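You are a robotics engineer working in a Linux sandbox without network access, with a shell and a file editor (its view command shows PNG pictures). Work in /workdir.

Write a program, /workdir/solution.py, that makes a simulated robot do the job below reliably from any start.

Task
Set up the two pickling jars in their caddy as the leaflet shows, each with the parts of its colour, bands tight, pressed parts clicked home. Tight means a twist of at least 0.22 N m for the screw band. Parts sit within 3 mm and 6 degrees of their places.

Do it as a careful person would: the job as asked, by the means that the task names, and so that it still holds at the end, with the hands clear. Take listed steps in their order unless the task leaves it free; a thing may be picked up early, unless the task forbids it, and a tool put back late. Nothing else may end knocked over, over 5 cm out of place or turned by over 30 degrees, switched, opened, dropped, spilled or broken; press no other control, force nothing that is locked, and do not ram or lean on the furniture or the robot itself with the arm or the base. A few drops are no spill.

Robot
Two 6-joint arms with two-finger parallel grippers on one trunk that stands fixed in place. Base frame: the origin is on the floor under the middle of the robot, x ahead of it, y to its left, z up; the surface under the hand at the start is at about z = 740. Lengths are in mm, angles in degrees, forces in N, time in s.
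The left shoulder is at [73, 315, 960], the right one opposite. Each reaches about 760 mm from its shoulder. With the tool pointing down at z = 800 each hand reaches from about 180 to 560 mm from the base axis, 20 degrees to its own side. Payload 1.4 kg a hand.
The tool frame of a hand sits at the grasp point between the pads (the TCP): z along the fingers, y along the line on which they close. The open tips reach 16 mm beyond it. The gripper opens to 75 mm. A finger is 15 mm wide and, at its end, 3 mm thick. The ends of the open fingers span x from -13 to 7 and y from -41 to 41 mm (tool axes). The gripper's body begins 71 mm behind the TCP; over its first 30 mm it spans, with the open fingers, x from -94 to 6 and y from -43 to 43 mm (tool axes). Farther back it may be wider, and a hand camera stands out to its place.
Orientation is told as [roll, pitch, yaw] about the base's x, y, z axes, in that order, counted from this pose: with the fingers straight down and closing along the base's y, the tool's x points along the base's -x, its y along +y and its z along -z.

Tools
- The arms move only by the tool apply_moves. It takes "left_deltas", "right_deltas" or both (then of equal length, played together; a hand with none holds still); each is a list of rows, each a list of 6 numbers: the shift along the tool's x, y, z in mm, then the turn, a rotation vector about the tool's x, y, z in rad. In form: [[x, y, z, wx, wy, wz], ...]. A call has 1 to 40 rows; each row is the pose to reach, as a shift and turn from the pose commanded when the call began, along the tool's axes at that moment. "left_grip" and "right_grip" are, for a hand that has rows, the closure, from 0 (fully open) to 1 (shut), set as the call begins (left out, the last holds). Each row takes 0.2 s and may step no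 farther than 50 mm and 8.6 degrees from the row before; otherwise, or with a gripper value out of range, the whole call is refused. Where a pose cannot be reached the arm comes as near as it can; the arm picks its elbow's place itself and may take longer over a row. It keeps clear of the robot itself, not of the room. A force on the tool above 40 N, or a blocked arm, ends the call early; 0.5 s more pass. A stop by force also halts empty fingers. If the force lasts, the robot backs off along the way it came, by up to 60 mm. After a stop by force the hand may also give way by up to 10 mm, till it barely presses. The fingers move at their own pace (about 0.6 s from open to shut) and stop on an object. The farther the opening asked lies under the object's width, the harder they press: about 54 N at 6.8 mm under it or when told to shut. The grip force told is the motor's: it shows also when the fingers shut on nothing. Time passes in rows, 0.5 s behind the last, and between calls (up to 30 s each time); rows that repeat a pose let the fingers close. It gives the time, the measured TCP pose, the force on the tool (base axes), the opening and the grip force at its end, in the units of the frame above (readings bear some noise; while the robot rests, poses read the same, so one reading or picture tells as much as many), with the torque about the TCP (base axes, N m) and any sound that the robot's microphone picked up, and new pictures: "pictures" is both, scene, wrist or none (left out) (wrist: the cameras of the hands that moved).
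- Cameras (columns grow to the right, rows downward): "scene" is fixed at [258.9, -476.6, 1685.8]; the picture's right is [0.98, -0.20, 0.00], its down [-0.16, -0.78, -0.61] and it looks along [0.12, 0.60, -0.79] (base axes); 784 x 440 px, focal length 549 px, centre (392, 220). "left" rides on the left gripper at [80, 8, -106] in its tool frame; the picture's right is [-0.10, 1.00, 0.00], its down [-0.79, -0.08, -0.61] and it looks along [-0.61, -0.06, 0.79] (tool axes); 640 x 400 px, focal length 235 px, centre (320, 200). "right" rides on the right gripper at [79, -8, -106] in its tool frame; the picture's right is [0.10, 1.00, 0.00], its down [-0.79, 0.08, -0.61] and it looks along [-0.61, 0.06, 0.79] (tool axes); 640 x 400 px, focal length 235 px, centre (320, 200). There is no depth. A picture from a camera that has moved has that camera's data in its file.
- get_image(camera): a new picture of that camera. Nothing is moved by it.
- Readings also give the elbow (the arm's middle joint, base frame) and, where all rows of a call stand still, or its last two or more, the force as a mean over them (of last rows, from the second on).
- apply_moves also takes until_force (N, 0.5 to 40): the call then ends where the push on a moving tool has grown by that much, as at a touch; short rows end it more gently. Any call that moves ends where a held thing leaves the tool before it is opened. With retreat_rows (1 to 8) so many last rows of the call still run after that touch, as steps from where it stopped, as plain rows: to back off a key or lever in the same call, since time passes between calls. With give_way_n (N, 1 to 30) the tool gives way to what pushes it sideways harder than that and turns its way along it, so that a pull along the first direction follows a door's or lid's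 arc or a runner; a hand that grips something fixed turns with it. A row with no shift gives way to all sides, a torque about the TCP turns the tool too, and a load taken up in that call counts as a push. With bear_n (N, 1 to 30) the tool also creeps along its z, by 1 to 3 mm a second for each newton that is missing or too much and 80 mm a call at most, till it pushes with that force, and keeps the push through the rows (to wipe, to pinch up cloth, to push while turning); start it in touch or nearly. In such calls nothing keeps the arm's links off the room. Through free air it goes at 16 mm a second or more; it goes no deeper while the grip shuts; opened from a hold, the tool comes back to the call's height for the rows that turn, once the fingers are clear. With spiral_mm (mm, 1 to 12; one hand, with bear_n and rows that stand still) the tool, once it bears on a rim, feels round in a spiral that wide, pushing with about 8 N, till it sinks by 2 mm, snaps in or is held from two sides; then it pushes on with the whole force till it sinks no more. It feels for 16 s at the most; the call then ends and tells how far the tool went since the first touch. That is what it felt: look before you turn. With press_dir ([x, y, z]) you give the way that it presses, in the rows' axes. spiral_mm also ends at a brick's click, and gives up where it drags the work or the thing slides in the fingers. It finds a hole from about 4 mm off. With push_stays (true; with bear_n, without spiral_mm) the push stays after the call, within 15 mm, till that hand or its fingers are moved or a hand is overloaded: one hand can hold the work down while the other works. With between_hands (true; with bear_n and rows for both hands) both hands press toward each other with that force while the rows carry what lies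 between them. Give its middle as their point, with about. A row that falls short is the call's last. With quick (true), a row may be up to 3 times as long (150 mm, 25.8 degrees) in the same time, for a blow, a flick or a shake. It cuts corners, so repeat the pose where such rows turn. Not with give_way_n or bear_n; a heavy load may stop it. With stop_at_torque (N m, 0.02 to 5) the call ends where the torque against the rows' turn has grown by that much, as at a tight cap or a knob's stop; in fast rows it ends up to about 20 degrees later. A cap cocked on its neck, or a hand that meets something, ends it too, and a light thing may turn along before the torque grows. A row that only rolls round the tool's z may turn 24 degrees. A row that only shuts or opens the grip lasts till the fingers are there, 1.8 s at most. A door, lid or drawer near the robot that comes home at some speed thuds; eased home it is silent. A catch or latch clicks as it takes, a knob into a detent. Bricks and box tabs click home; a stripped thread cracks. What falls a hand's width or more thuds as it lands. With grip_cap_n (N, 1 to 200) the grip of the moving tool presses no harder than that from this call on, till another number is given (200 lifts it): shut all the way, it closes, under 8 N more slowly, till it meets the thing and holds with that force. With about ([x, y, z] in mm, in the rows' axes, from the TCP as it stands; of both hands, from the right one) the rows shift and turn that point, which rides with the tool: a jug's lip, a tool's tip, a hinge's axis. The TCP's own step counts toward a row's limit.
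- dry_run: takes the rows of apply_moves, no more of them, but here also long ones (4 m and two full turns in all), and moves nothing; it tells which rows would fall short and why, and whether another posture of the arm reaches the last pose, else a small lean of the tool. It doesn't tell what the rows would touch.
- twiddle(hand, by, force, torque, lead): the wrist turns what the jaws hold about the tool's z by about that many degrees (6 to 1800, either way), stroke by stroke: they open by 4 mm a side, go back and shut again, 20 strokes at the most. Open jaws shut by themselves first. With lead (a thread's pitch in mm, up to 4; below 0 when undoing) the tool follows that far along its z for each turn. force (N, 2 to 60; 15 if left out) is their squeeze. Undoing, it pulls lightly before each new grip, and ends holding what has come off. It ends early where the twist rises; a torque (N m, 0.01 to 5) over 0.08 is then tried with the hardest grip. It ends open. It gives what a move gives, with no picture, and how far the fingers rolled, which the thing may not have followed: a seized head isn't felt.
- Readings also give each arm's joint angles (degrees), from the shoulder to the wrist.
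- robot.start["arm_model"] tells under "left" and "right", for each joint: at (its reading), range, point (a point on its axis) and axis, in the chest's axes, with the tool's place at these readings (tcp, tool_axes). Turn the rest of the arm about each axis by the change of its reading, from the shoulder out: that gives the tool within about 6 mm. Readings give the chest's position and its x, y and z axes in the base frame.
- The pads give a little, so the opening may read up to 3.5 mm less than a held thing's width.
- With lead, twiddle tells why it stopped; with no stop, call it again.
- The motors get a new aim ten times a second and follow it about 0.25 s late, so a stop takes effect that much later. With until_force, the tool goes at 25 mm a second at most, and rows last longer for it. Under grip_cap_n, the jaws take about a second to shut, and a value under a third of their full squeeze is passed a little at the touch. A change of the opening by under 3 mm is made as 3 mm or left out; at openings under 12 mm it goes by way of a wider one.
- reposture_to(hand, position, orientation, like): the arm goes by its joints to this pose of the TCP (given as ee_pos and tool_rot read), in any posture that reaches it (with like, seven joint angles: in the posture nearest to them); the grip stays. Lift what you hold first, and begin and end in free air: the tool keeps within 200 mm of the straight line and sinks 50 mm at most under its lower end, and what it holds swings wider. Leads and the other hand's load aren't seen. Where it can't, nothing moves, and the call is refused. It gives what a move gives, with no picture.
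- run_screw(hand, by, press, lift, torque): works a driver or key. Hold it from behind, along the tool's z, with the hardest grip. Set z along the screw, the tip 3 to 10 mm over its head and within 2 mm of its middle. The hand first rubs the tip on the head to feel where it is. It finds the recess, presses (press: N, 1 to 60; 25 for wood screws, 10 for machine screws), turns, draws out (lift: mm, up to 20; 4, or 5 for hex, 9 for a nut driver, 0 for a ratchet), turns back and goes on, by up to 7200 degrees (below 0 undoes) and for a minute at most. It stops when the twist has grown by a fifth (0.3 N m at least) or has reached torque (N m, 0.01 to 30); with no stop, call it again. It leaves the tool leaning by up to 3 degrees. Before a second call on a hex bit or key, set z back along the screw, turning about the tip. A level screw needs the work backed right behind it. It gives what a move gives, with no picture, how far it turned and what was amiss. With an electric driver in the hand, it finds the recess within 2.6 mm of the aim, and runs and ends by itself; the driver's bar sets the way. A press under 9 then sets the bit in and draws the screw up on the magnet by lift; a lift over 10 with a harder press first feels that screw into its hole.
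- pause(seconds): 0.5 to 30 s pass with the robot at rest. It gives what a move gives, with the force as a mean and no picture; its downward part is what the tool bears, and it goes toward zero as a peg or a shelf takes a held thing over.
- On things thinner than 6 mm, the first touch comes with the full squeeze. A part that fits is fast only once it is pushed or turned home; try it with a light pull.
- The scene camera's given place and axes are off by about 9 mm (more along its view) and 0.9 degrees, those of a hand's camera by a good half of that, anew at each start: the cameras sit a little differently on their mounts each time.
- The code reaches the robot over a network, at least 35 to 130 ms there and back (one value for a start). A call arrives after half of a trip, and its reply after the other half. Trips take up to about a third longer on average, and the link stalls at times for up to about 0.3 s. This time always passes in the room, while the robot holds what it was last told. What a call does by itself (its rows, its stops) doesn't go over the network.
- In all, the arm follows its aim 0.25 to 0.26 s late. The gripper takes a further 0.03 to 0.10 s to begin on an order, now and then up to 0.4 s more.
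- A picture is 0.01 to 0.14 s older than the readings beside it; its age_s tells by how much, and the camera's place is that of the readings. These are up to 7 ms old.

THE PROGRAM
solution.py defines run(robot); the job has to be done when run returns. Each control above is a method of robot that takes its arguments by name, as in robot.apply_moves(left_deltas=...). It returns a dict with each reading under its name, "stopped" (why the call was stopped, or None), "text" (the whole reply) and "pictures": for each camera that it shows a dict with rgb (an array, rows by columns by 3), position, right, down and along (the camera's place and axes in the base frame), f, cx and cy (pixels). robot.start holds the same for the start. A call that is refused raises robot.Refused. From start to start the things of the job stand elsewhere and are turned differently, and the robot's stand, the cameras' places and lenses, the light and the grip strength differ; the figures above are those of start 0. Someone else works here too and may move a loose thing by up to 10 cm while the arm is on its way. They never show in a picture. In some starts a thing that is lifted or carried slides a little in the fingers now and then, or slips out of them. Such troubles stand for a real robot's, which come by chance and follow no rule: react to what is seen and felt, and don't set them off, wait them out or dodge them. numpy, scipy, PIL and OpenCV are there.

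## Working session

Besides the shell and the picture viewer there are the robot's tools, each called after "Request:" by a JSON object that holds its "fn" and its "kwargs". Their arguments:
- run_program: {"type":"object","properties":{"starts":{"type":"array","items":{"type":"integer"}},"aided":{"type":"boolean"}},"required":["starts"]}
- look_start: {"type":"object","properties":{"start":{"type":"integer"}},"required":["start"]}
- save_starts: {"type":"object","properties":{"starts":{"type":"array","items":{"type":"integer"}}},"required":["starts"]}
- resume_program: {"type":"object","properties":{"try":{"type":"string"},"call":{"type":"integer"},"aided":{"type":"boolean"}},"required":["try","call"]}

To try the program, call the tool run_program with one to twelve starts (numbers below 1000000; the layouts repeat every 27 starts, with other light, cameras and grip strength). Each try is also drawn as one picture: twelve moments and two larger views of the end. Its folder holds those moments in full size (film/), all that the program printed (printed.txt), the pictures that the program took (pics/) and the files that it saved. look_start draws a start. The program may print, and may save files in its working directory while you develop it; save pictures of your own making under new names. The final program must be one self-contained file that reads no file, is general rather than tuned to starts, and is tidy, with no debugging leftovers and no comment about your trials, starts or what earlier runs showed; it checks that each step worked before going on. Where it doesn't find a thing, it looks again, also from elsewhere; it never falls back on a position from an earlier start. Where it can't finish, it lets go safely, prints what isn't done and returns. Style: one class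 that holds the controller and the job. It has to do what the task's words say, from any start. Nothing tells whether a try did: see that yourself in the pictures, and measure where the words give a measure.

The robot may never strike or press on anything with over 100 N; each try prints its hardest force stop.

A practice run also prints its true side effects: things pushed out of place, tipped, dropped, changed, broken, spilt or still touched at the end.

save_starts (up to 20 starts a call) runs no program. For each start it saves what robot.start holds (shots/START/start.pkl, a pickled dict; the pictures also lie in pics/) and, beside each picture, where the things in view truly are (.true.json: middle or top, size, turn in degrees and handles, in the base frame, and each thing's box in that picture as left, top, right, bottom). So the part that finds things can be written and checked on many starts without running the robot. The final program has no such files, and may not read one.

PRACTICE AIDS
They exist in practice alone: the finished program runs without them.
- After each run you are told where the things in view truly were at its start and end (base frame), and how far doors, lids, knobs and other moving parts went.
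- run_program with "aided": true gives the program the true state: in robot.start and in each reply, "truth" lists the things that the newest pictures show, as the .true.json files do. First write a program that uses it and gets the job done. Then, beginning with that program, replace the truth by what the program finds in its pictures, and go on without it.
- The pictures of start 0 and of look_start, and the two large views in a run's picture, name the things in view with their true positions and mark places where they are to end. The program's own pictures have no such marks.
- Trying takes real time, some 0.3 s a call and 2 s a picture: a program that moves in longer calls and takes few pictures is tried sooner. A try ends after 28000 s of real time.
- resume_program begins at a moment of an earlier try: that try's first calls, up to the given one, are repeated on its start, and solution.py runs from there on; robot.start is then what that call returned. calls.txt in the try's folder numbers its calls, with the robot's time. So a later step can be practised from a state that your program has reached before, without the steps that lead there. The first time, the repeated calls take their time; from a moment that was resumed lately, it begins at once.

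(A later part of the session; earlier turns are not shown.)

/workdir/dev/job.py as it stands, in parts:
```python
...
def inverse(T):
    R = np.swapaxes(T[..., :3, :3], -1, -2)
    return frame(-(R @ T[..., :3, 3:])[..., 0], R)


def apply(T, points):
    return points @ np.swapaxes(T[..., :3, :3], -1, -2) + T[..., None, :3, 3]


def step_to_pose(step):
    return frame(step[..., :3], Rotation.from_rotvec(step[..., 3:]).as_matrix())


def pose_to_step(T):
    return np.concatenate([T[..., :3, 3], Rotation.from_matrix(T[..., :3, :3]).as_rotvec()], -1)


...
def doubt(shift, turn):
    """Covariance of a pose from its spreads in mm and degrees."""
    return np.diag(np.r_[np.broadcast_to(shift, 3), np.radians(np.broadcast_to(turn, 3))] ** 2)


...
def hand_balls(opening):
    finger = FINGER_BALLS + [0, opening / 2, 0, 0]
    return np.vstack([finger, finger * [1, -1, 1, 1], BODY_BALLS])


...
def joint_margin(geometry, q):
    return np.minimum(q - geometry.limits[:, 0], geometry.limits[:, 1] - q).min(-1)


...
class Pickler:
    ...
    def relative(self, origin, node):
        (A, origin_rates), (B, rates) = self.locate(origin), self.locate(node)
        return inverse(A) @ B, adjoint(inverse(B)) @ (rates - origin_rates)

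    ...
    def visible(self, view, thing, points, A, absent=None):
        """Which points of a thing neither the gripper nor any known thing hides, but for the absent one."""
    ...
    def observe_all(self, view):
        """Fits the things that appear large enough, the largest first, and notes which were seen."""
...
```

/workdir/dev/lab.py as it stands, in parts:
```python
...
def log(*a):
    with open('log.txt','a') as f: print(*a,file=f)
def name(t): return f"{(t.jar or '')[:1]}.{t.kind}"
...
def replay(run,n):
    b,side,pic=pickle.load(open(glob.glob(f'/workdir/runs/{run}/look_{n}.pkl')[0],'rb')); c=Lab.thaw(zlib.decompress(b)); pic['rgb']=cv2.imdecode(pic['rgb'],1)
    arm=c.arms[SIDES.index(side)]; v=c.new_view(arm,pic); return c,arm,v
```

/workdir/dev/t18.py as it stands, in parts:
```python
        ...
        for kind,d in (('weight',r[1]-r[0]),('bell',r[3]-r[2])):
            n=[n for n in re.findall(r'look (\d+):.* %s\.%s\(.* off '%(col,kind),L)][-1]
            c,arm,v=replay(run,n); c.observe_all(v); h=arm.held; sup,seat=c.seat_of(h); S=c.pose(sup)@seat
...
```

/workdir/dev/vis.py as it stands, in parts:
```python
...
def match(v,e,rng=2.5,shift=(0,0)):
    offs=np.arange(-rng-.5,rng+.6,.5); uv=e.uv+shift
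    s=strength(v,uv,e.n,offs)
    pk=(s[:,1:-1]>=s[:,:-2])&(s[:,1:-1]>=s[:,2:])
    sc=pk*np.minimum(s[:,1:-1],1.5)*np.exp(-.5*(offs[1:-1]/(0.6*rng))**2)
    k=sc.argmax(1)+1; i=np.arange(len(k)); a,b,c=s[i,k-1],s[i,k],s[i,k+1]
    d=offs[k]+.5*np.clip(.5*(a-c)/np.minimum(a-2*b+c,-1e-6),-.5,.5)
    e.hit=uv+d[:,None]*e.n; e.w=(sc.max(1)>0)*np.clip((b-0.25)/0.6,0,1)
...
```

```bash
cd /workdir/dev; grep -B22 -A22 'snap, pop' ../runs/036_start66/log.txt | grep -v glide | cut -c1-200; echo; grep -B12 -A16 '\[401\] stopped' ../runs/036_start72/log.txt | grep -v glide | cut -c1-200;  grep -h '  press' ../runs/036*/log.txt | sed -E 's/.*\[([0-9]+)-([0-9]+)\] off.*/\1 \2/' | awk '{print $2-$1}' | sort -n | uniq -c
```

```text
  settle [679-683] 0.7 1.5 off [ 0.7 -1.6 20.4] tilt 0.1 F [ 0.5  0.1 -0.5] Mz -0.02 w 31.7
   look 684: o.lid(44,0.84,0.70) o.band(202,0.88,0.87) o.grommet(68,0.96,0.74) o.airlock(262,0.68,0.65) off [ 0.4 -1.4 20.1] tilt 0.0
  settle [684-688] 0.7 1.5 off [ 0.5 -1.7 20.7] tilt 0.2 F [ 0.8  0.5 -0.2] Mz 0.0 w 31.7
   look 689: o.lid(44,0.70,0.80) o.band(202,0.91,0.85) o.grommet(61,0.93,0.79) o.airlock(262,0.69,0.65) off [ 0.3 -1.6 20.5] tilt 0.2
  settle [689-693] 0.7 1.5 off [ 0.8 -1.7 20.8] tilt 0.3 F [ 0.2 -0.8 -0.5] Mz -0.01 w 31.7
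   look 694: o.lid(44,0.69,0.82) o.band(202,0.84,0.87) o.grommet(57,0.94,0.81) o.airlock(262,0.69,0.66) off [ 0.3 -1.8 20.7] tilt 0.3
  bear [695-697] 3 off [ 0.9 -3.6 15.7] tilt 0.5 F [-1.3  1.4 -0.6] Mz 0.0 w 31.7
  bear [697-699] 6 off [-1.   3.1  4.6] tilt 2.0 F [-0.3  0.7 -1.9] Mz -0.04 w 31.7
  insert [668-699] off [-1.   3.1  4.6] tilt 2.0 F [-0.3  0.7 -1.9] Mz -0.04 w 31.7
   [708] heard: snap, pop | stopped in row 16 (left hand): the arm was blocked; the commanded pose is now the measured one
MISHAP [708] o.airlock: stopped in row 16 (left hand): the arm was blocked; the commanded pose is now the measured one ['g', 'press', 'send']
   look 716: o.lid(44,0.97,0.91) o.grommet(34,0.98,0.62) o.airlock(216,0.79,0.67)
  leave [712-716]  F [-0.3 -0.4 -0.1] Mz 0.01 w 42.8
  recover [708-717]  F [-0.5  1.1 -1.3] Mz 0.01 w 42.8
== o.airlock at call 717 t 1204.2 real 30435
 plan o.airlock right cost 0.0 [ 430. -191.  909.] yaw 26 lean -11 -> seat [ 429. -189.  907.] yaw 13 lean -10 (0.1s)
   look 721: p.lid!(22,1.00,0.24) o.lid(27,1.00,0.37) o.airlock(188,0.72,0.55)
  settle [721-722] 3 10  F [-1.2 -0.2 -0.7] Mz 0.02 w 43.1
   look 724: o.lid!(35,1.00,0.34) o.band(178,0.83,0.80) o.grommet(13,1.00,0.71) o.airlock(216,0.73,0.66)
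  settle [724-730] 1.0 0.9 6  F [-0.6 -0.6 -0.4] Mz 0.0 w 43.1
  close_on [724-732] off [-0.1  0.1  1.7] tilt 0.5 F [-0.5 -0.2  0.1] Mz 0.03 w 31.4
   [741] heard: snap

 plan p.grommet left cost 3.4 held -> seat [473. -67. 883.] yaw -35 lean -30 (0.0s)
   look 378: p.lid(78,0.86,0.59) p.band(206,0.95,0.79) p.grommet(92,0.87,0.64) off [-1.5  3.7 18.1] tilt 1.0
  settle [378-379] 2 4 off [-0.9  1.3 13.6] tilt 0.3 F [ 2.6 -3.   0.8] Mz 0.0 w 21.6
  settle [379-382] 0.7 1.5 off [ 0.4 -0.5 10.8] tilt 0.2 F [-1.6  1.4 -1. ] Mz -0.03 w 21.6
   look 383: p.lid(74,0.82,0.56) p.band(209,0.94,0.82) p.grommet(87,0.90,0.66) off [ 0.3 -0.8 10.9] tilt 0.3
  bear [384-386] 6 off [ 2.1  0.1 -0.5] tilt 0.6 F [ 0.2 -0.6  1.2] Mz 0.08 w 21.6
  insert [376-386] off [ 2.1  0.1 -0.5] tilt 0.6 F [ 0.2 -0.6  1.2] Mz 0.08 w 21.6
   [401] stopped in row 8 (left hand): the arm was blocked (hand on something outside); the commanded pose is now the measured one
MISHAP [401] p.grommet: stopped in row 8 (left hand): the arm was blocked (hand on something outside); the commanded pose is now the measured one ['g', 'press', 'send']
   look 409: p.lid(39,1.00,0.41) p.band(206,0.92,0.79) p.grommet(70,0.99,0.76)
  leave [405-409]  F [ 0.6  0.  -0.6] Mz -0.03 w 31.5
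  recover [401-409]  F [ 0.6  0.  -0.6] Mz -0.03 w 31.5
== p.grommet at call 409 t 729.7 real 30143
 plan p.grommet right cost 4.1 [477. -74. 884.] yaw 24 lean -15 -> seat [476. -73. 885.] yaw 26 lean -15 (0.1s)
   look 413: p.lid(36,1.00,0.56) p.band(202,0.88,0.84) p.grommet(73,1.00,0.78)
  settle [413-413] 3 10  F [-0.1 -1.2  0.4] Mz 0.01 w 31.5
   look 415: p.jar(164,0.73,0.68) p.lid(43,1.00,0.79) p.band(184,0.84,0.86) p.grommet(80,1.00,0.75)
      5 5
     26 8
     11 11
      8 17
```

```bash
cd /workdir/dev; python - <<'EOF'
from lab import *
import re
c,arm,v=replay('036_start66',694); print(np.degrees(arm.command-arm.q).round(2),np.degrees(arm.q).round(1),np.degrees(joint_margin(arm.geometry,arm.q)))
L=open('/workdir/runs/036_start66/log.txt').read(); print('\n'.join(re.findall(r' +glide 6(?:7[5-9]|8\d) .*',L)))
for d in sorted(glob.glob('/workdir/runs/03[56]_*')):
    L=open(d+'/log.txt').read().split('\n'); cur=None; look=None; out=[]
    for l in L:
        if l.startswith('=='): cur=l.split()[1]
        if m:=re.match(r' plan .*seat .* lean (\S+)',l): ln=m.group(1)
        if m:=re.match(r'   look (\d+)',l): look=m.group(1)
        if m:=re.match(r'  press \[(\d+)-(\d+)\] off \[\s*\S+\s+\S+\s+(\S+?)\s*\].* w (\S+)',l):
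            k=int(m.group(2))-int(m.group(1)); k=k-3 if '035' in d else (k-2)//3
            c,arm,v=replay(d.split('/')[-1],look); t=next(t for t in c.things if name(t)==cur); b=hand_balls(t.width)
            low=(apply(inverse(t.local),b[:,:3])[:,2]-b[:,3]).min() if arm.held else np.nan
            out.append(f"{cur[:3]}:{k}{'!' if k>4 else ''} l{ln} z{m.group(3)} tip{low:.1f}")
    print(d[-2:],' | '.join(out))
EOF
```

```text
[-0.24 -0.48  1.05 -0.85  0.02 -0.31] [ -56.1   35.1    3.4 -107.1    5.4    4.6] 57.88300493924101
    glide 675 miss [ 1.74 -1.36  6.35] 0.2 F [-0.8  0.   0.3]
    glide 676 miss [ 1.44 -0.69  3.7 ] 0.1 F [ 0.4 -0.2 -0.3]
    glide 677 miss [ 1.46 -0.67  3.62] 0.1 F [ 1.   0.9 -0.5]
    glide 678 miss [ 1.25 -0.86  1.41] 0.1 F [-0.4  0.3 -0.1]
    glide 680 miss [ 1.95 -0.49  2.46] 0.2 F [ 1.8 -1.5 -0.2]
    glide 681 miss [ 1.87 -0.59  2.25] 0.1 F [0.6 0.3 0.5]
    glide 682 miss [ 0.95 -1.36  2.62] 0.1 F [ 1.1 -0.6 -0.2]
    glide 683 miss [ 0.94 -1.34  2.39] 0.1 F [ 0.5  0.1 -0.5]
    glide 685 miss [ 0.73 -1.27  2.26] 0.1 F [-0.6 -0.4 -0.6]
    glide 686 miss [ 0.51 -1.5   2.16] 0.1 F [-0.7  2.3  0.2]
    glide 687 miss [ 0.81 -1.47  2.77] 0.2 F [ 0.9  0.3 -0.5]
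    glide 688 miss [ 0.74 -1.5   2.69] 0.2 F [ 0.8  0.5 -0.2]
65 o.g:5! l-26 z0.7 tip7.7 | o.g:2 l-15 z-2.3 tipnan | p.g:5! l-20 z1.6 tip6.8 | p.g:1 l-20 z-1.4 tipnan | o.a:3 l-20 z0.4 tipnan | p.a:2 l-25 z0.7 tipnan | o.c:2 l-25 z0.5 tip2.1 | p.c:2 l-30 z0. tip2.2
66 
67 p.g:2 l-31 z-0.5 tip9.3 | o.g:5! l-30 z1.6 tip7.9 | o.g:1 l-15 z-2.3 tipnan | p.a:3 l-25 z-0.7 tipnan | o.a:3 l-15 z0.9 tipnan | p.c:2 l-35 z2.4 tip2.9 | o.c:2 l-20 z0.5 tip2.3
68 o.g:2 l-15 z-0.9 tip9.6 | p.g:2 l-15 z-0.5 tip8.8 | o.a:2 l-20 z1.1 tipnan | p.a:2 l-20 z-1.8 tipnan | o.c:2 l-19 z-0.2 tip1.1 | p.c:2 l-20 z0.5 tip0.7
70 o.g:3 l-10 z-2.2 tip9.3 | p.g:2 l-25 z-0.1 tip9.3 | o.a:3 l-15 z0.4 tipnan | p.a:2 l-15 z1. tipnan | o.c:2 l-15 z-0.4 tip2.3 | p.c:2 l-14 z-0.5 tip3.2
71 p.g:3 l-15 z-1.8 tip8.4 | o.g:2 l-10 z-1.4 tip9.4 | p.a:3 l-62 z0.6 tip-2.9 | o.a:2 l-15 z1. tipnan | p.c:2 l-35 z1.3 tip3.6 | o.c:2 l-15 z-0.3 tip2.5
66 o.g:3 l-11 z-3.4 tip11.0 | p.g:2 l-11 z-1.9 tip10.7 | o.a:3 l-10 z0.3 tipnan | p.a:3 l-15 z0.1 tipnan | o.c:3 l-10 z-0.1 tip2.2 | p.c:2 l-15 z-0.3 tip1.9
72 p.g:2 l-15 z-1.6 tipnan | o.g:2 l-10 z-1.6 tip10.2 | p.a:2 l-15 z-1. tipnan | o.a:2 l-10 z0.6 tipnan | p.c:2 l-19 z0.5 tip1.6 | o.c:2 l-14 z-0.3 tip2.1
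73 p.g:5! l-20 z-0.8 tip9.7 | p.g:5! l-15 z-0.9 tipnan | o.g:5! l-11 z-1.8 tip11.0 | o.g:2 l-12 z-2. tipnan | p.a:2 l-20 z-1.3 tip31.1 | o.a:2 l-56 z1.9 tip16.6 | p.c:2 l-25 z-0. tip3.0 | o.c:2 l-10 z-0.5 tip1.8
74 o.g:5! l-20 z-1.1 tip9.1 | o.g:1 l-15 z-1.9 tipnan | p.g:1 l-11 z-0.9 tip9.9 | o.a:2 l-20 z0.2 tipnan | p.a:2 l-16 z0.9 tipnan | o.c:2 l-25 z-0.2 tip1.6 | p.c:2 l-20 z0.8 tip3.2
75 p.g:3 l-31 z-0.8 tip11.0 | o.g:5! l-25 z0.1 tip7.4 | o.g:2 l-16 z-0.9 tipnan | p.a:3 l-61 z0.5 tip1.0 | o.a:2 l-20 z0.2 tipnan | p.c:2 l-35 z0.8 tip2.2 | o.c:2 l-20 z0.5 tip1.3
76 o.g:3 l-15 z-3.1 tip10.2 | p.g:5! l-20 z-0.9 tip10.1 | p.g:5! l-20 z-0.9 tipnan | p.g:3 l-20 z-1.5 tipnan | o.a:3 l-20 z0.9 tipnan | p.a:2 l-25 z0.2 tipnan | o.c:2 l-20 z0.1 tip1.6 | p.c:2 l-35 z0.3 tip2.6
77 o.g:5! l-25 z1.7 tip5.5 | o.g:2 l-20 z-0.8 tipnan
78 p.g:1 l-20 z-0.9 tip10.2 | o.g:1 l-15 z-1.7 tip10.8 | p.a:3 l-20 z-1.4 tipnan | o.a:3 l-20 z0.6 tipnan | p.c:2 l-25 z-0.2 tip1.9 | o.c:1 l-25 z-0.1 tip3.5
```

```bash
cd /workdir/dev; grep -vE 'glide|settle' ../runs/036_start74/log.txt | awk '/== o.jar/,/DONE o.jar/' | cut -c1-150 | head -50; grep -vE 'glide|settle' ../runs/036_start75/log.txt | awk '/== p.jar/,/MISHAP/' | cut -c1-150 | head -24
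```

```text
== o.jar at call 28 t 64.0 real 29216
  inspect [ 573. -213.  789.]
   look 30:
 plan o.jar right cost 6.9 [ 571. -216.  848.] yaw 43 lean -20 -> RELAY [ 379. -536.  848.] yaw -76 lean -20 (16.9s)
   look 34: p.cap!(27,0.63,0.28)
   look 37: o.jar(286,0.76,0.48)
  close_on [37-45]  F [2.2 0.4 2.7] Mz -0.01 w 48.0
   look 47: o.jar(282,0.76,0.48)
 plan o.jar right cost 6.4 held -> RELAY [ 380. -538.  850.] yaw -75 lean -21 (10.0s)
   look 50: o.jar(288,0.93,0.43)
  bear [54-56] 1  F [-0.4  0.  -1.4] Mz 0.0 w 48.0
   look 60: o.jar(258,0.86,0.47)
  set_down [47-60]  F [-0.4  0.5 -1.1] Mz 0.0 w 66.4
== o.jar at call 60 t 174.6 real 29326
 plan o.jar right cost 1.0 [ 378. -542.  848.] yaw 3 lean -20 -> seat [445.  28. 858.] yaw -1 lean -20 (0.1s)
   look 63:
   look 65: o.jar!(226,0.84,0.31)
  close_on [65-69]  F [-0.6  0.1  1.3] Mz 0.05 w 48.8
   look 71: o.jar(220,0.94,0.37)
 plan o.jar right cost 0.5 held -> seat [445.  28. 859.] yaw 1 lean -20 (0.0s)
   look 74: o.jar(219,0.86,0.37) o.airlock!(81,0.63,0.30) off [ 2.3 -0.1 30.2] tilt 0.7
   look 78: o.jar(219,0.82,0.42) o.airlock!(82,0.62,0.33) off [ 1.  -1.1 25.4] tilt 0.1
   look 83: o.jar(217,0.81,0.40) o.airlock!(81,0.60,0.33) .block!(13,0.72,0.30) off [ 2.1 -0.7 33.1] tilt 0.5
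   look 85: o.jar(218,0.84,0.39) off [ 1.  -0.1 27. ] tilt 0.2
   look 90: o.jar(218,0.80,0.42) o.airlock!(80,0.59,0.31) off [ 1.3 -0.6 26.4] tilt 0.1
  bear [92-94] 3 off [ 1.5  0.  18.1] tilt 0.7 F [1.5 1.3 1.9] Mz 0.0 w 48.4
  bear [94-96] 6 off [ 1.9 -0.1 18.8] tilt 0.8 F [1.9 1.5 0.5] Mz -0.03 w 48.4
   look 103: o.jar(218,0.78,0.39) off [ 0.8 -1.  24.2] tilt 0.1
   look 106: o.jar(218,0.78,0.39) off [ 0.  -0.3 26. ] tilt 0.0
  bear [107-109] 3 off [ 1.2 -1.5 17.7] tilt 0.3 F [2.1 1.1 2.9] Mz 0.05 w 48.4
  bear [110-112] 3 off [ 0.9 -1.9 18.1] tilt 0.7 F [ 0.8 -0.8  0.7] Mz 0.01 w 48.4
  bear [112-114] 6 off [ 1.1 -1.5 18. ] tilt 0.7 F [ 0.1 -1.3  1. ] Mz 0.0 w 48.4
   look 120: o.jar(218,0.80,0.37) off [ 2.7 -3.  28.8] tilt 0.4
   look 125: o.jar(218,0.81,0.41) off [ 1.  -1.9 28.7] tilt 0.3
   look 128: o.jar(218,0.79,0.38) off [-0.3 -1.3 26.9] tilt 0.0
  bear [130-132] 3 off [ 1.2 -2.7 18.1] tilt 0.7 F [-0.8 -1.2  0.8] Mz 0.01 w 48.4
  bear [132-134] 6 off [ 1.2 -2.  17.7] tilt 0.7 F [0.  0.7 1.8] Mz 0.02 w 48.4
   look 142: o.jar(218,0.76,0.40) off [ 2.1  0.3 26.3] tilt 0.0
  bear [143-145] 3 off [ 3.1 -1.9 18.6] tilt 0.5 F [1.8 1.7 0.1] Mz 0.0 w 48.4
  bear [146-148] 3 off [ 3.5 -1.7 17.9] tilt 0.6 F [1.3 0.  2.5] Mz 0.01 w 48.4
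  bear [148-150] 6 off [ 4.  -0.5 17.5] tilt 0.8 F [ 1.  -0.3  1.3] Mz -0.01 w 48.4
   look 157: o.jar(218,0.78,0.36) off [-0.  -0.8 30.4] tilt 0.4
   look 159: o.jar(219,0.76,0.39) off [-0.6  0.9 25.6] tilt 0.0
  bear [161-163] 3 off [-0.  0. 17.] tilt 0.6 F [-0.6  0.   0.9] Mz -0.02 w 48.4
  bear [163-165] 6 off [ 0.6  0.6 17.4] tilt 1.0 F [1.7 1.8 3.4] Mz 0.02 w 48.4
MISHAP [165] o.jar: it doesn't go in ['g', 'insert']
  recover [165-169] off [ 1.4 -0.4 38.7] tilt 0.9 F [-2.5 -2.2 -3. ] Mz -0.02 w 48.4
== o.jar at call 169 t 308.7 real 29458
 plan o.jar right cost 3.6 held -> seat [444.  30. 858.] yaw 0 lean -21 (0.0s)
   look 171: o.jar(221,0.83,0.34) .block!(13,0.75,0.26) off [ 0.1 -2.1 43.7] tilt 0.4
== p.jar at call 56 t 174.3 real 29283
 plan p.jar left cost 6.6 [461. 129. 848.] yaw 18 lean -10 -> RELAY [400. 123. 848.] yaw -83 lean -10 (22.0s)
   look 60:
   look 63: p.jar(307,0.85,0.50) p.cap!(21,0.38,0.24)
  close_on [63-71]  F [ 1.7 -0.9 -0. ] Mz 0.03 w 49.4
   look 73: p.jar(304,0.92,0.60)
 plan p.jar left cost 5.4 held -> RELAY [319.  81. 847.] yaw -53 lean -10 (11.9s)
   look 75: p.jar(305,0.95,0.61) o.jar!(19,1.00,0.24)
  bear [78-80] 1  F [ 0.4 -1.3  0.2] Mz -0.01 w 49.4
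   look 84: p.jar(283,0.97,0.55) o.jar!(19,1.00,0.25)
  set_down [73-84]  F [ 0.3  0.9 -1.7] Mz 0.02 w 66.4
== p.jar at call 84 t 258.2 real 29383
 plan p.jar right cost 0.4 [319.  76. 848.] yaw 82 lean -15 -> seat [ 432. -131.  858.] yaw -8 lean -15 (0.1s)
   look 88:
   look 90: p.jar(226,0.86,0.72)
  close_on [90-93]  F [-0.  -0.2  2.2] Mz 0.01 w 48.0
   look 95: p.jar(220,0.84,0.56)
 plan p.jar right cost 0.3 held -> seat [ 432. -131.  858.] yaw -9 lean -17 (0.0s)
   look 97: p.jar(218,0.84,0.59) off [ 0.5  0.8 44.8] tilt 0.2
   look 103: p.jar(220,0.85,0.62) off [-0.7  2.7 24.4] tilt 0.3
   look 107: p.jar(220,0.84,0.56) off [-0.   0.4 26.8] tilt 0.1
  bear [108-110] 3 off [-0.1  4.4 11.1] tilt 0.9 F [-0.5 -0.2 -2.6] Mz 0.0 w 48.0
  bear [112-114] 3 off [1.  1.7 4.1] tilt 0.3 F [-0.6  0.  -0.3] Mz -0.01 w 48.0
  bear [114-116] 6 off [1.1 0.9 4.8] tilt 0.4 F [0.5 0.9 0.4] Mz 0.01 w 48.0
```

```bash
cd /workdir/dev; W=480 python zoom.py o.jar 80 036_start74:37 65 90 159; sed -n 28,60p ../src/b_shapes.py
```

```text
def shape(solids, lines=(), tinted=None, glass=(), clear_above=-1, **rest):
    """Opaque solids, lines drawn on them, the part that shows the thing's colour, and glass round them."""
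    hull = glass or [s for s in solids if not s.hole]
    height = max(s.z[-1] for s in hull)
    radius = max(length(s.core) + s.r.max() for s in hull)
    return Record(solids=solids, lines=[np.array(line, float) for line in lines], glass=glass, hull=hull, clear_above=clear_above,
                  tinted=patches(tinted or [s for s in solids if not s.hole]), height=height, radius=radius,
                  middle=UP * height / 2, bound=np.hypot(radius, height / 2), **rest)


def rectangle(centre, u, v):
    return [np.add(centre, np.multiply(u, a) + np.multiply(v, b))
            for a, b in ((-1, -1), (1, -1), (1, 1), (-1, 1), (-1, -1))]


POCKETS = {"purple": -68.0, "orange": 68.0}
TAG_Y = -43.7
LABEL = np.array([0, -29.1, 49.0])
LEAFLET = np.array([[0, 212, 0], [0, -212, 0], [145, -212, 267], [145, 212, 267]])
FINGER = np.array([[6, 62.6, -52], [6, 45.4, -11.6], [5.6, 40.7, 16.1], [5.6, 38, 16.1],
                   [-7.4, 37.6, 14.6], [-47, 39.5, -31]])

SHAPES = {
    "caddy": shape(
        [solid([(0, 0), (0, 34)], (125, 55)), solid([(10.4, 10), (10.4, 34)], hole=True)]
        + [solid([(2, 10), (2, 32), (4, 34)], (28, 28), (x, 0), hole=True) for x in POCKETS.values()],
        [rectangle((x, TAG_Y, 34), (28.4, 0, 0), (0, 6.9, 0)) for x in POCKETS.values()], turns=2),
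    "jar": shape(
        [solid([(5.5, 4), (5.5, 73.3)], (20.7, 20.7))], [rectangle(LABEL, (21, 0, 0), (0, 0, 12))],
        glass=[solid([(8.5, 0), (8.5, 79)], (20.5, 20.5)), solid([(25, 79), (25, 102)])], clear_above=65, turns=4),
    "weight": shape([solid([(18.8, 0), (20, 2), (20, 8.7), (6.8, 8.7), (6.8, 25.6), (4.8, 27.5)])], turns=0),
    "lid": shape([solid([(19.5, 0), (21, 4.8), (25, 4.8), (25, 7.3), (11.9, 7.3), (11.9, 18)]),
                  solid([(7, 0), (7, 16), (8.2, 18)], hole=True)], turns=0),
```

View /workdir/v/a.png

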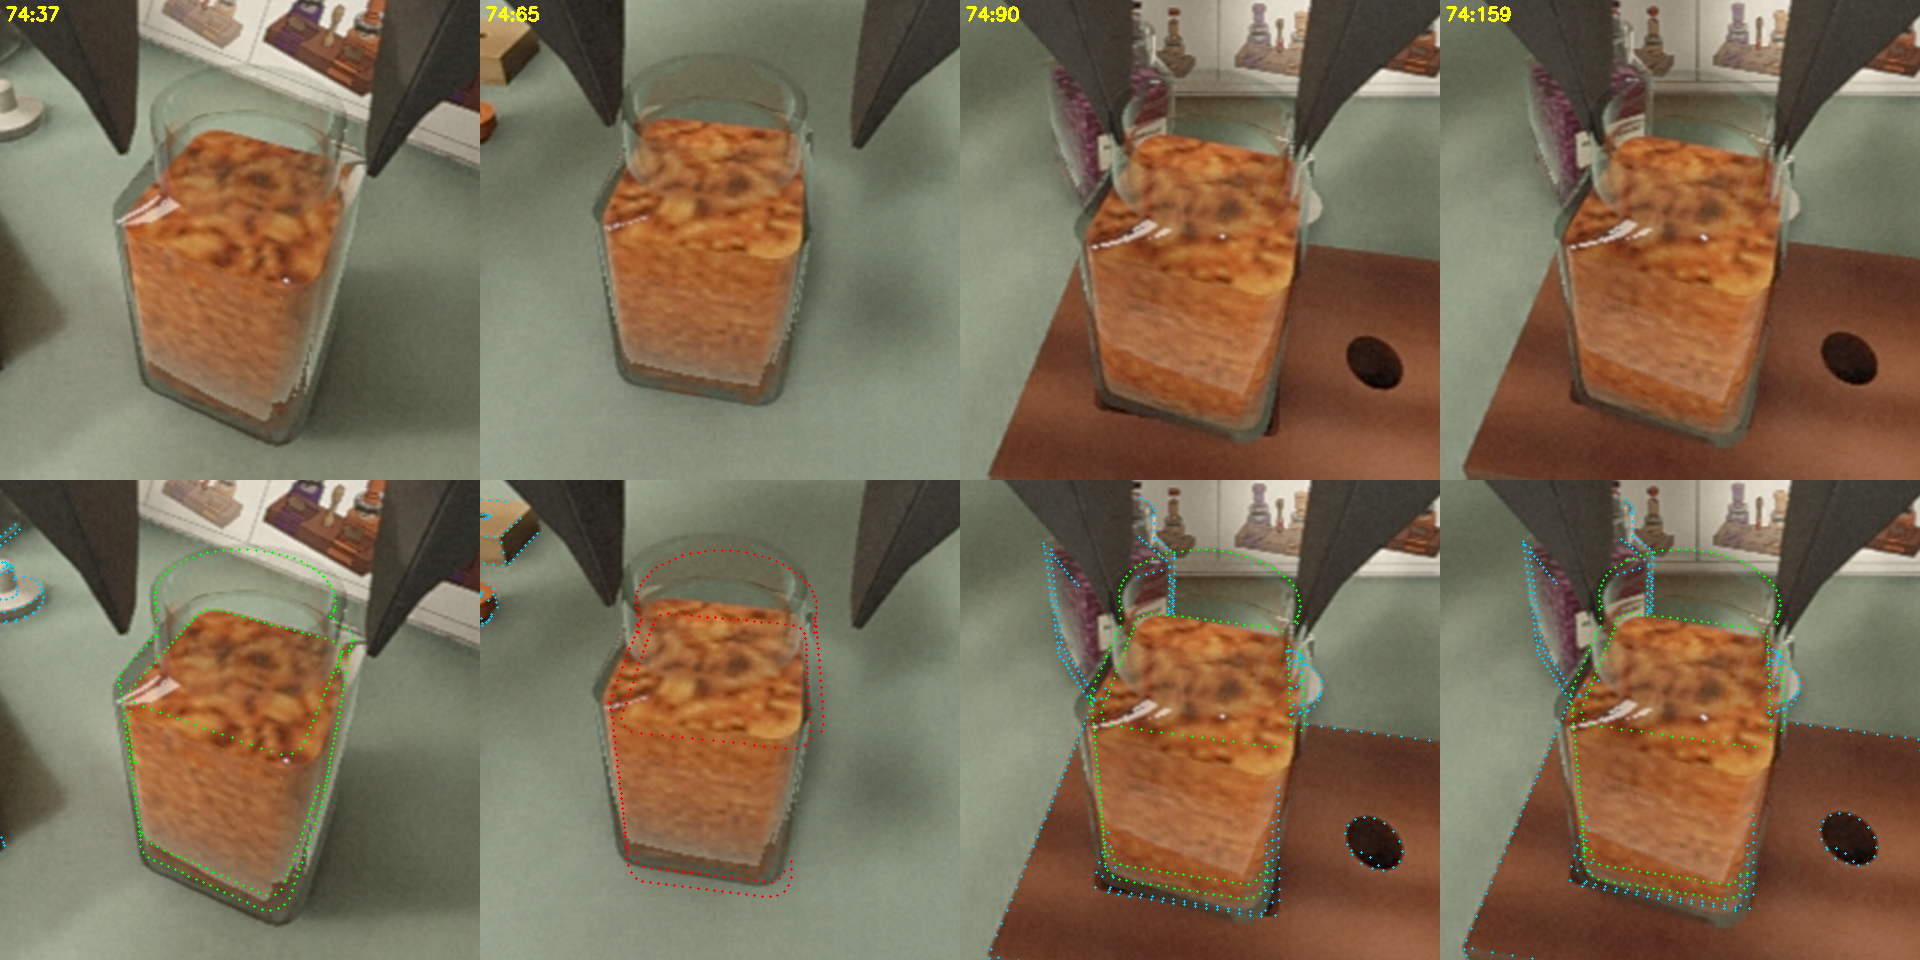

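```bash
cd /workdir/dev; cat > t22.py <<'EOF'
from lab import *
import sys
rng=np.random.default_rng(1)
for a in sys.argv[1:]:
    run,n,nm=a.split(':'); c,arm,v=replay(run,n); t=next(t for t in c.things if name(t)==nm)
    E,rates=c.relative(arm.camera,t); S=rates@c.covariance@rates.T; vis=lambda p,A:c.visible(v,t,p,A)
    print(a,'spread',np.sqrt(np.diag(S))[:3].round(1),np.degrees(np.sqrt(np.diag(S))[3:]).round(1),'loose',np.sqrt(np.diag(t.loose))[:3].round(1),np.degrees(np.sqrt(np.diag(t.loose))[3:]).round(1))
    for lab,C,coarse in (('4x coarse',S+4*t.loose,True),('4x fine',S+4*t.loose,False),('4x+ coarse',S+4*t.loose+doubt(1,(1,1,4)),True),('4x+ fine',S+4*t.loose+doubt(1,(1,1,4)),False)):
        t0=time.process_time(); F=[fit(v,t.form,t.shade,E@step_to_pose(s),E,C,vis,coarse) for s in rng.multivariate_normal(np.zeros(6),C,60,check_valid='ignore')]; F=sorted([f for f in F if f],key=lambda f:-f.merit)
        d=pose_to_step(inverse(E)@F[0].A); print('  ',lab,'%.1fs'%(time.process_time()-t0),np.round([f.support for f in F[:20:2]],2),d[:3].round(1),np.degrees(d[3:]).round(1))
EOF
python t22.py 036_start74:30:o.jar 036_start74:34:o.jar 036_start74:37:o.jar 036_start74:65:o.jar 036_start74:90:o.jar 036_start75:95:p.jar 036_start75:107:p.jar
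```

```text
036_start74:30:o.jar spread [1.7 2.  2. ] [0.3 0.2 0.5] loose [3. 3. 0.] [0.  0.  5.3]
   4x coarse 0.9s [0.55 0.55 0.54 0.54 0.54 0.53 0.53 0.53 0.52 0.51] [1.1 1.5 1.2] [ 0.2  0.2 -0.9]
   4x fine 0.5s [0.47 0.45 0.43 0.41 0.4  0.38 0.38 0.36 0.35 0.35] [ 2.6  8.4 -1.1] [-0.3 -0.1 -4.8]
   4x+ coarse 1.0s [0.63 0.56 0.56 0.56 0.55 0.54 0.54 0.54 0.53 0.53] [ 4.  -3.3  3.2] [-0.2 -0.1 -3.6]
   4x+ fine 0.5s [0.51 0.48 0.45 0.44 0.43 0.4  0.4  0.39 0.36 0.36] [ 1.7 -1.9  2.9] [0.3 1.1 3. ]
036_start74:34:o.jar spread [1.1 1.3 0.9] [0.2 0.2 0.4] loose [3. 3. 0.] [0.  0.  5.3]
   4x coarse 0.8s [0.5  0.48 0.48 0.48 0.47 0.47 0.47 0.46 0.46 0.46] [-6.6 -5.9  2.1] [ 0.2  0.1 -2.2]
   4x fine 0.4s [0.52 0.44 0.43 0.42 0.4  0.37 0.37 0.36 0.35 0.33] [-6.2 -5.7  2.5] [ 0.3  0.2 -1.2]
   4x+ coarse 0.8s [0.55 0.55 0.54 0.54 0.54 0.54 0.54 0.54 0.53 0.53] [-6.  -5.8  1.6] [ 0.7 -1.5 -1.7]
   4x+ fine 0.4s [0.48 0.46 0.44 0.42 0.41 0.4  0.39 0.38 0.38 0.35] [-5.9 -7.1  2.8] [-0.1 -0.2 10.9]
036_start74:37:o.jar spread [0.9 0.9 0.7] [0.2 0.2 0.3] loose [3. 3. 0.] [0.  0.  5.3]
   4x coarse 0.8s [0.51 0.5  0.5  0.49 0.49 0.49 0.48 0.48 0.48 0.47] [-5.8 -4.2  1. ] [ 0.3  0.1 -4. ]
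   4x fine 0.4s [0.49 0.46 0.43 0.43 0.4  0.4  0.38 0.37 0.36 0.33] [ 0.7 -2.3  1. ] [ 0.2  0.2 -6.6]
   4x+ coarse 0.8s [0.53 0.52 0.52 0.52 0.52 0.52 0.52 0.51 0.51 0.51] [-4.8 -3.6  1.3] [ 0.8 -0.7 -3.2]
   4x+ fine 0.4s [0.54 0.48 0.44 0.43 0.41 0.41 0.4  0.4  0.38 0.38] [-1.3 -1.3 -0.9] [-1.   0.6 -1.9]
036_start74:65:o.jar spread [0.9 0.9 0.5] [0.2 0.2 0.5] loose [3. 3. 0.] [0.  0.  5.3]
   4x coarse 0.8s [0.47 0.43 0.43 0.43 0.42 0.42 0.42 0.42 0.42 0.42] [ 7.1 -7.6  1.2] [-0.   0.1 -2.7]
   4x fine 0.4s [0.48 0.47 0.4  0.36 0.33 0.31 0.31 0.27 0.27 0.25] [ 2.6 -3.6 -0.1] [ 0.  -0.1 -2.9]
   4x+ coarse 0.8s [0.45 0.45 0.44 0.44 0.44 0.44 0.44 0.43 0.43 0.43] [ 5.3 -3.1  1.1] [-0.3  0.8 -3.7]
   4x+ fine 0.4s [0.46 0.37 0.36 0.35 0.32 0.31 0.28 0.28 0.26 0.25] [ 1.  -3.6 -0.3] [ 0.2  1.4 -3.8]
036_start74:90:o.jar spread [0.1 0.1 0.1] [0.2 0.1 0.3] loose [0.  9.2 3. ] [5. 0. 0.]
   4x coarse 0.9s [0.38 0.37 0.37 0.36 0.36 0.36 0.36 0.34 0.34 0.34] [-0.1 16.3  7.9] [10.2 -0.1 -0.3]
   4x fine 0.5s [0.48 0.43 0.42 0.42 0.41 0.39 0.37 0.37 0.37 0.36] [ 0.2  5.3 -1.6] [ 6.8  0.2 -0. ]
   4x+ coarse 0.9s [0.53 0.48 0.47 0.47 0.46 0.46 0.45 0.45 0.44 0.44] [1.  5.1 3.3] [-0.5  0.4 -3.3]
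   4x+ fine 0.5s [0.52 0.5  0.48 0.45 0.44 0.43 0.42 0.4  0.39 0.38] [-0.9  9.   3.3] [ 4.3  1.3 -6.6]
036_start75:95:p.jar spread [1.1 1.8 0.5] [1.  0.6 1.1] loose [2.4 8.8 3. ] [4.8 1.3 0. ]
   4x coarse 0.8s [0.59 0.58 0.58 0.58 0.58 0.58 0.57 0.57 0.57 0.57] [ 1.4  4.3 -2.4] [ 2.9 -1.1 -1.9]
   4x fine 0.4s [0.64 0.61 0.55 0.51 0.51 0.5  0.45 0.44 0.44 0.45] [ -6.  -12.2  -9. ] [-6.3  3.  -0.3]
   4x+ coarse 0.8s [0.72 0.64 0.61 0.6  0.6  0.59 0.59 0.59 0.58 0.58] [-0.8 -0.9 -3.6] [-0.3  0.2 -2.2]
   4x+ fine 0.4s [0.6  0.57 0.54 0.47 0.46 0.42 0.46 0.43 0.4  0.48] [-1.3 -4.2 -4.4] [-2.8  1.6  0.6]
036_start75:107:p.jar spread [0.2 0.2 0.2] [0.2 0.2 0.4] loose [2.4 8.8 3. ] [4.8 1.3 0. ]
   4x coarse 0.9s [0.62 0.57 0.57 0.57 0.56 0.56 0.56 0.56 0.56 0.56] [-0.2 -0.8  0.1] [-0.8  0.1  0.3]
   4x fine 0.4s [0.6  0.58 0.56 0.55 0.53 0.52 0.52 0.53 0.5  0.53] [-1.9 -4.7 -0.5] [-3.8  1.4 -0.1]
   4x+ coarse 0.9s [0.63 0.6  0.6  0.59 0.58 0.58 0.58 0.58 0.57 0.57] [  2.8   7.8 -14.9] [ 5.8 -1.6  0.3]
   4x+ fine 0.5s [0.62 0.53 0.51 0.5  0.5  0.49 0.48 0.48 0.47 0.51] [ -3.4 -13.2  -3. ] [-1.4  0.6  0.9]
```

```bash
cd /workdir/dev; cat > t23.py <<'EOF'
from lab import *
import sys
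rng=np.random.default_rng(1)
for a in sys.argv[1:]:
    run,n,nm=a.split(':'); c,arm,v=replay(run,n); t=next(t for t in c.things if name(t)==nm)
    E,rates=c.relative(arm.camera,t); vis=lambda p,A:c.visible(v,t,p,A); C=doubt(5,(3,3,5)); A=E; best=None
    for scale in (1,.5,.25,.12):
        F=[fit(v,t.form,t.shade,A@step_to_pose(s*scale),E,4*C,vis,k%2==0 and scale==1) for k,s in enumerate(rng.multivariate_normal(np.zeros(6),C,60))]; best=max([f for f in F if f]+([best] if best else []),key=lambda f:f.merit); A=best.A
        d=pose_to_step(inverse(E)@A); print(a,scale,round(best.support,2),d[:3].round(1),np.degrees(d[3:]).round(1))
    c.observe_all(v); print('   ',*[f"{name(t)}{'' if t.seen else '!'}({t.fitted.count},{t.fitted.support:.2f})" for t in c.things if t.seen is not None])
    print('    errors',np.degrees(arm.errors[0]).round(1),'base',pose_to_step(arm.base.local)[:3].round(1),'mount',arm.camera.local[:3,3].round(1),'f',v.f)
EOF
python t23.py 036_start74:30:o.jar 036_start74:37:o.jar 036_start74:65:o.jar 036_start74:90:o.jar 036_start74:235:o.jar 036_start75:107:p.jar;  grep -vE 'glide|settle' ../runs/036_start74/log.txt | awk '/MISHAP .235/,/DONE o.jar/' | cut -c1-150 | head -50
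```

```text
036_start74:30:o.jar 1 0.53 [1.7 0.4 2.2] [ 0.6  1.  -2.7]
036_start74:30:o.jar 0.5 0.62 [ 3.7 -2.   3.4] [ 3.3  0.8 -3.2]
036_start74:30:o.jar 0.25 0.64 [ 3.7 -1.9  3.2] [ 3.2  0.8 -3.1]
036_start74:30:o.jar 0.12 0.64 [ 3.7 -1.9  3.2] [ 3.2  0.8 -3.1]
    o.jar(273,0.54) o.lid(18,0.83) p.band(141,0.70) o.grommet(51,0.75) o.airlock(35,0.83) .block(78,0.82)
    errors [-0.   0.7  0.2  0.6  0.5  0.1] base [ 45.9 304.4 923.6] mount [  80.2    4.3 -101.7] f 235.3
036_start74:37:o.jar 1 0.6 [ 3.1 -0.1  8.9] [-0.2  1.6 -1.1]
036_start74:37:o.jar 0.5 0.6 [ 3.1 -0.1  8.9] [-0.2  1.6 -1.1]
036_start74:37:o.jar 0.25 0.63 [ 2.8 -0.4  9. ] [-0.7  2.1 -1.8]
036_start74:37:o.jar 0.12 0.65 [ 2.7 -0.5  8.8] [-0.6  1.8 -2.2]
    p.jar(80,0.58) o.jar(286,0.48) p.weight(80,0.57) p.lid(67,0.73) p.airlock(103,0.64) o.airlock(135,0.57) p.cap(23,0.54) .caddy(418,0.66) .block(39,0.78)
    errors [ 0.4  1.5 -0.1  5.6 -1.7  3.4] base [  57.  -297.7  914.4] mount [  81.8   -6.4 -106.4] f 235.3
036_start74:65:o.jar 1 0.55 [ 3.8 -0.7  5.5] [ 1.1  1.7 -3.8]
036_start74:65:o.jar 0.5 0.55 [ 3.8 -0.7  5.5] [ 1.1  1.7 -3.8]
036_start74:65:o.jar 0.25 0.57 [ 4.2 -0.8  5.3] [ 1.   1.4 -3.6]
036_start74:65:o.jar 0.12 0.59 [ 4.1 -0.8  5.3] [ 1.1  1.5 -3.7]
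    o.jar!(226,0.31) p.weight(44,0.69) o.lid(94,0.76) p.band(115,0.74) o.grommet(53,0.85) o.cap(14,1.00) .caddy(51,0.68) .block(63,0.96)
    errors [ 0.6  1.5 -1.   4.9 -1.7  3.6] base [  58.6 -299.3  916.9] mount [  81.5   -6.  -106.6] f 235.3
036_start74:90:o.jar 1 0.51 [-0.8  4.3 -0.4] [1.1 1.5 0.9]
036_start74:90:o.jar 0.5 0.56 [-2.   6.6  5. ] [-1.8  0.2 -1.3]
036_start74:90:o.jar 0.25 0.57 [-1.9  7.9  5.9] [-2.1  0.5 -5.5]
036_start74:90:o.jar 0.12 0.64 [-2.   8.1  6.3] [-2.4  0.7 -6. ]
    p.jar(124,0.52) o.jar(218,0.42) p.weight(43,0.51) p.lid(86,0.74) o.airlock!(80,0.31) p.cap(14,0.79) .caddy(386,0.72) .block(69,0.94)
    errors [ 0.6  1.1 -1.9  4.9 -2.   3.2] base [  57.9 -299.1  915.3] mount [  81.1   -7.2 -106.8] f 235.3
036_start74:235:o.jar 1 0.53 [-2.5  3.9  0.2] [  0.2   3.3 -12. ]
036_start74:235:o.jar 0.5 0.55 [-0.8  8.4  2.3] [  3.5   3.  -15.4]
036_start74:235:o.jar 0.25 0.6 [-0.9  8.8  2.4] [  4.3   3.2 -15.8]
036_start74:235:o.jar 0.12 0.6 [-0.9  8.8  2.4] [  4.3   3.2 -15.8]
    p.jar(118,0.51) o.jar!(220,0.25) p.weight(42,0.48) p.lid(84,0.75) o.airlock(81,0.67) p.cap(13,0.94) .caddy(383,0.73) .block(69,0.91)
    errors [ 0.7  1.1 -1.9  5.  -2.1  3. ] base [  57.6 -298.9  914.9] mount [  81.1   -7.8 -106.8] f 235.3
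036_start75:107:p.jar 1 0.58 [-2.9 -5.  -3. ] [-1.6  0.5 -1.3]
036_start75:107:p.jar 0.5 0.61 [-3.5 -5.6 -3. ] [-3.4  2.3 -0.5]
036_start75:107:p.jar 0.25 0.68 [-2.8 -4.9 -1.2] [-3.6  1.8 -0.3]
036_start75:107:p.jar 0.12 0.69 [-2.6 -5.  -1.2] [-3.6  1.8 -0.3]
    p.jar(220,0.56) o.jar(152,0.74) o.lid(48,0.87) p.band(59,0.83) o.grommet(41,0.93) p.airlock(76,0.70) o.airlock(100,0.72) p.cap(46,0.74) .caddy(388,0.89) .block(40,0.86)
    errors [-0.2  0.4 -0.6  3.3  1.6 -0.3] base [  51.9 -301.2  912.9] mount [  71.7   -8.6 -105.8] f 235.3
MISHAP [235] o.jar: it isn't seen where it was ['g', 'insert', 'line_up', 'sight']
  recover [235-239] off [-0.5  1.6 44.4] tilt 0.2 F [-2.5 -2.1 -4. ] Mz -0.01 w 48.4
== o.jar at call 239 t 387.2 real 29533
 plan o.jar right cost 5.6 held -> RELAY [316.  -2. 848.] yaw 30 lean -21 (10.3s)
   look 241: o.jar(220,0.85,0.27) .tamper!(130,0.62,0.07)
  bear [244-246] 1  F [-1.3  0.3  0.2] Mz -0.01 w 48.4
   look 250: o.jar!(207,0.65,0.33)
  set_down [239-250]  F [-0.3  0.1 -0.7] Mz 0.0 w 66.4
== o.jar at call 250 t 413.9 real 29564
 plan o.jar left cost 0.2 [306.  -5. 848.] yaw -24 lean -15 -> seat [444.  31. 859.] yaw -46 lean -15 (0.1s)
   look 254:
   look 257: o.jar(269,0.95,0.51) o.airlock!(13,0.21,0.31)
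  close_on [257-261]  F [0.2 0.2 2.3] Mz -0.04 w 48.4
   look 263: o.jar(274,0.98,0.56)
 plan o.jar left cost 0.2 held -> seat [445.  31. 858.] yaw -46 lean -15 (0.0s)
   look 265: o.jar(274,0.86,0.52) off [-0.   0.4 44.6] tilt 0.4
   look 271: o.jar(272,0.86,0.50) off [-2.3 -0.7 27.3] tilt 0.3
   look 276: o.jar(272,0.86,0.53) off [-0.9 -1.1 26.3] tilt 0.3
   look 279: o.jar(272,0.85,0.51) off [-0.4 -0.5 26.1] tilt 0.2
  bear [281-283] 3 off [-1.2 -3.2  2.7] tilt 0.4 F [ 0.4 -0.6 -2.3] Mz 0.05 w 48.0
  bear [284-286] 2 off [-1.1 -3.2 -1.1] tilt 0.5 F [-0.4 -0.5  0.8] Mz -0.01 w 48.0
  insert [263-286] off [-1.1 -3.2 -1.1] tilt 0.5 F [-0.4 -0.5  0.8] Mz -0.01 w 48.0
   look 290: o.jar(206,0.99,0.58)
  leave [286-290]  F [-0.2 -0.5 -1. ] Mz 0.05 w 60.0
== o.jar at call 290 t 471.6 real 29611
 DONE o.jar [ 0.2 -0.1  0.2] tilt 0.3 [ 1.8 -4.  -4.   0. ]
```

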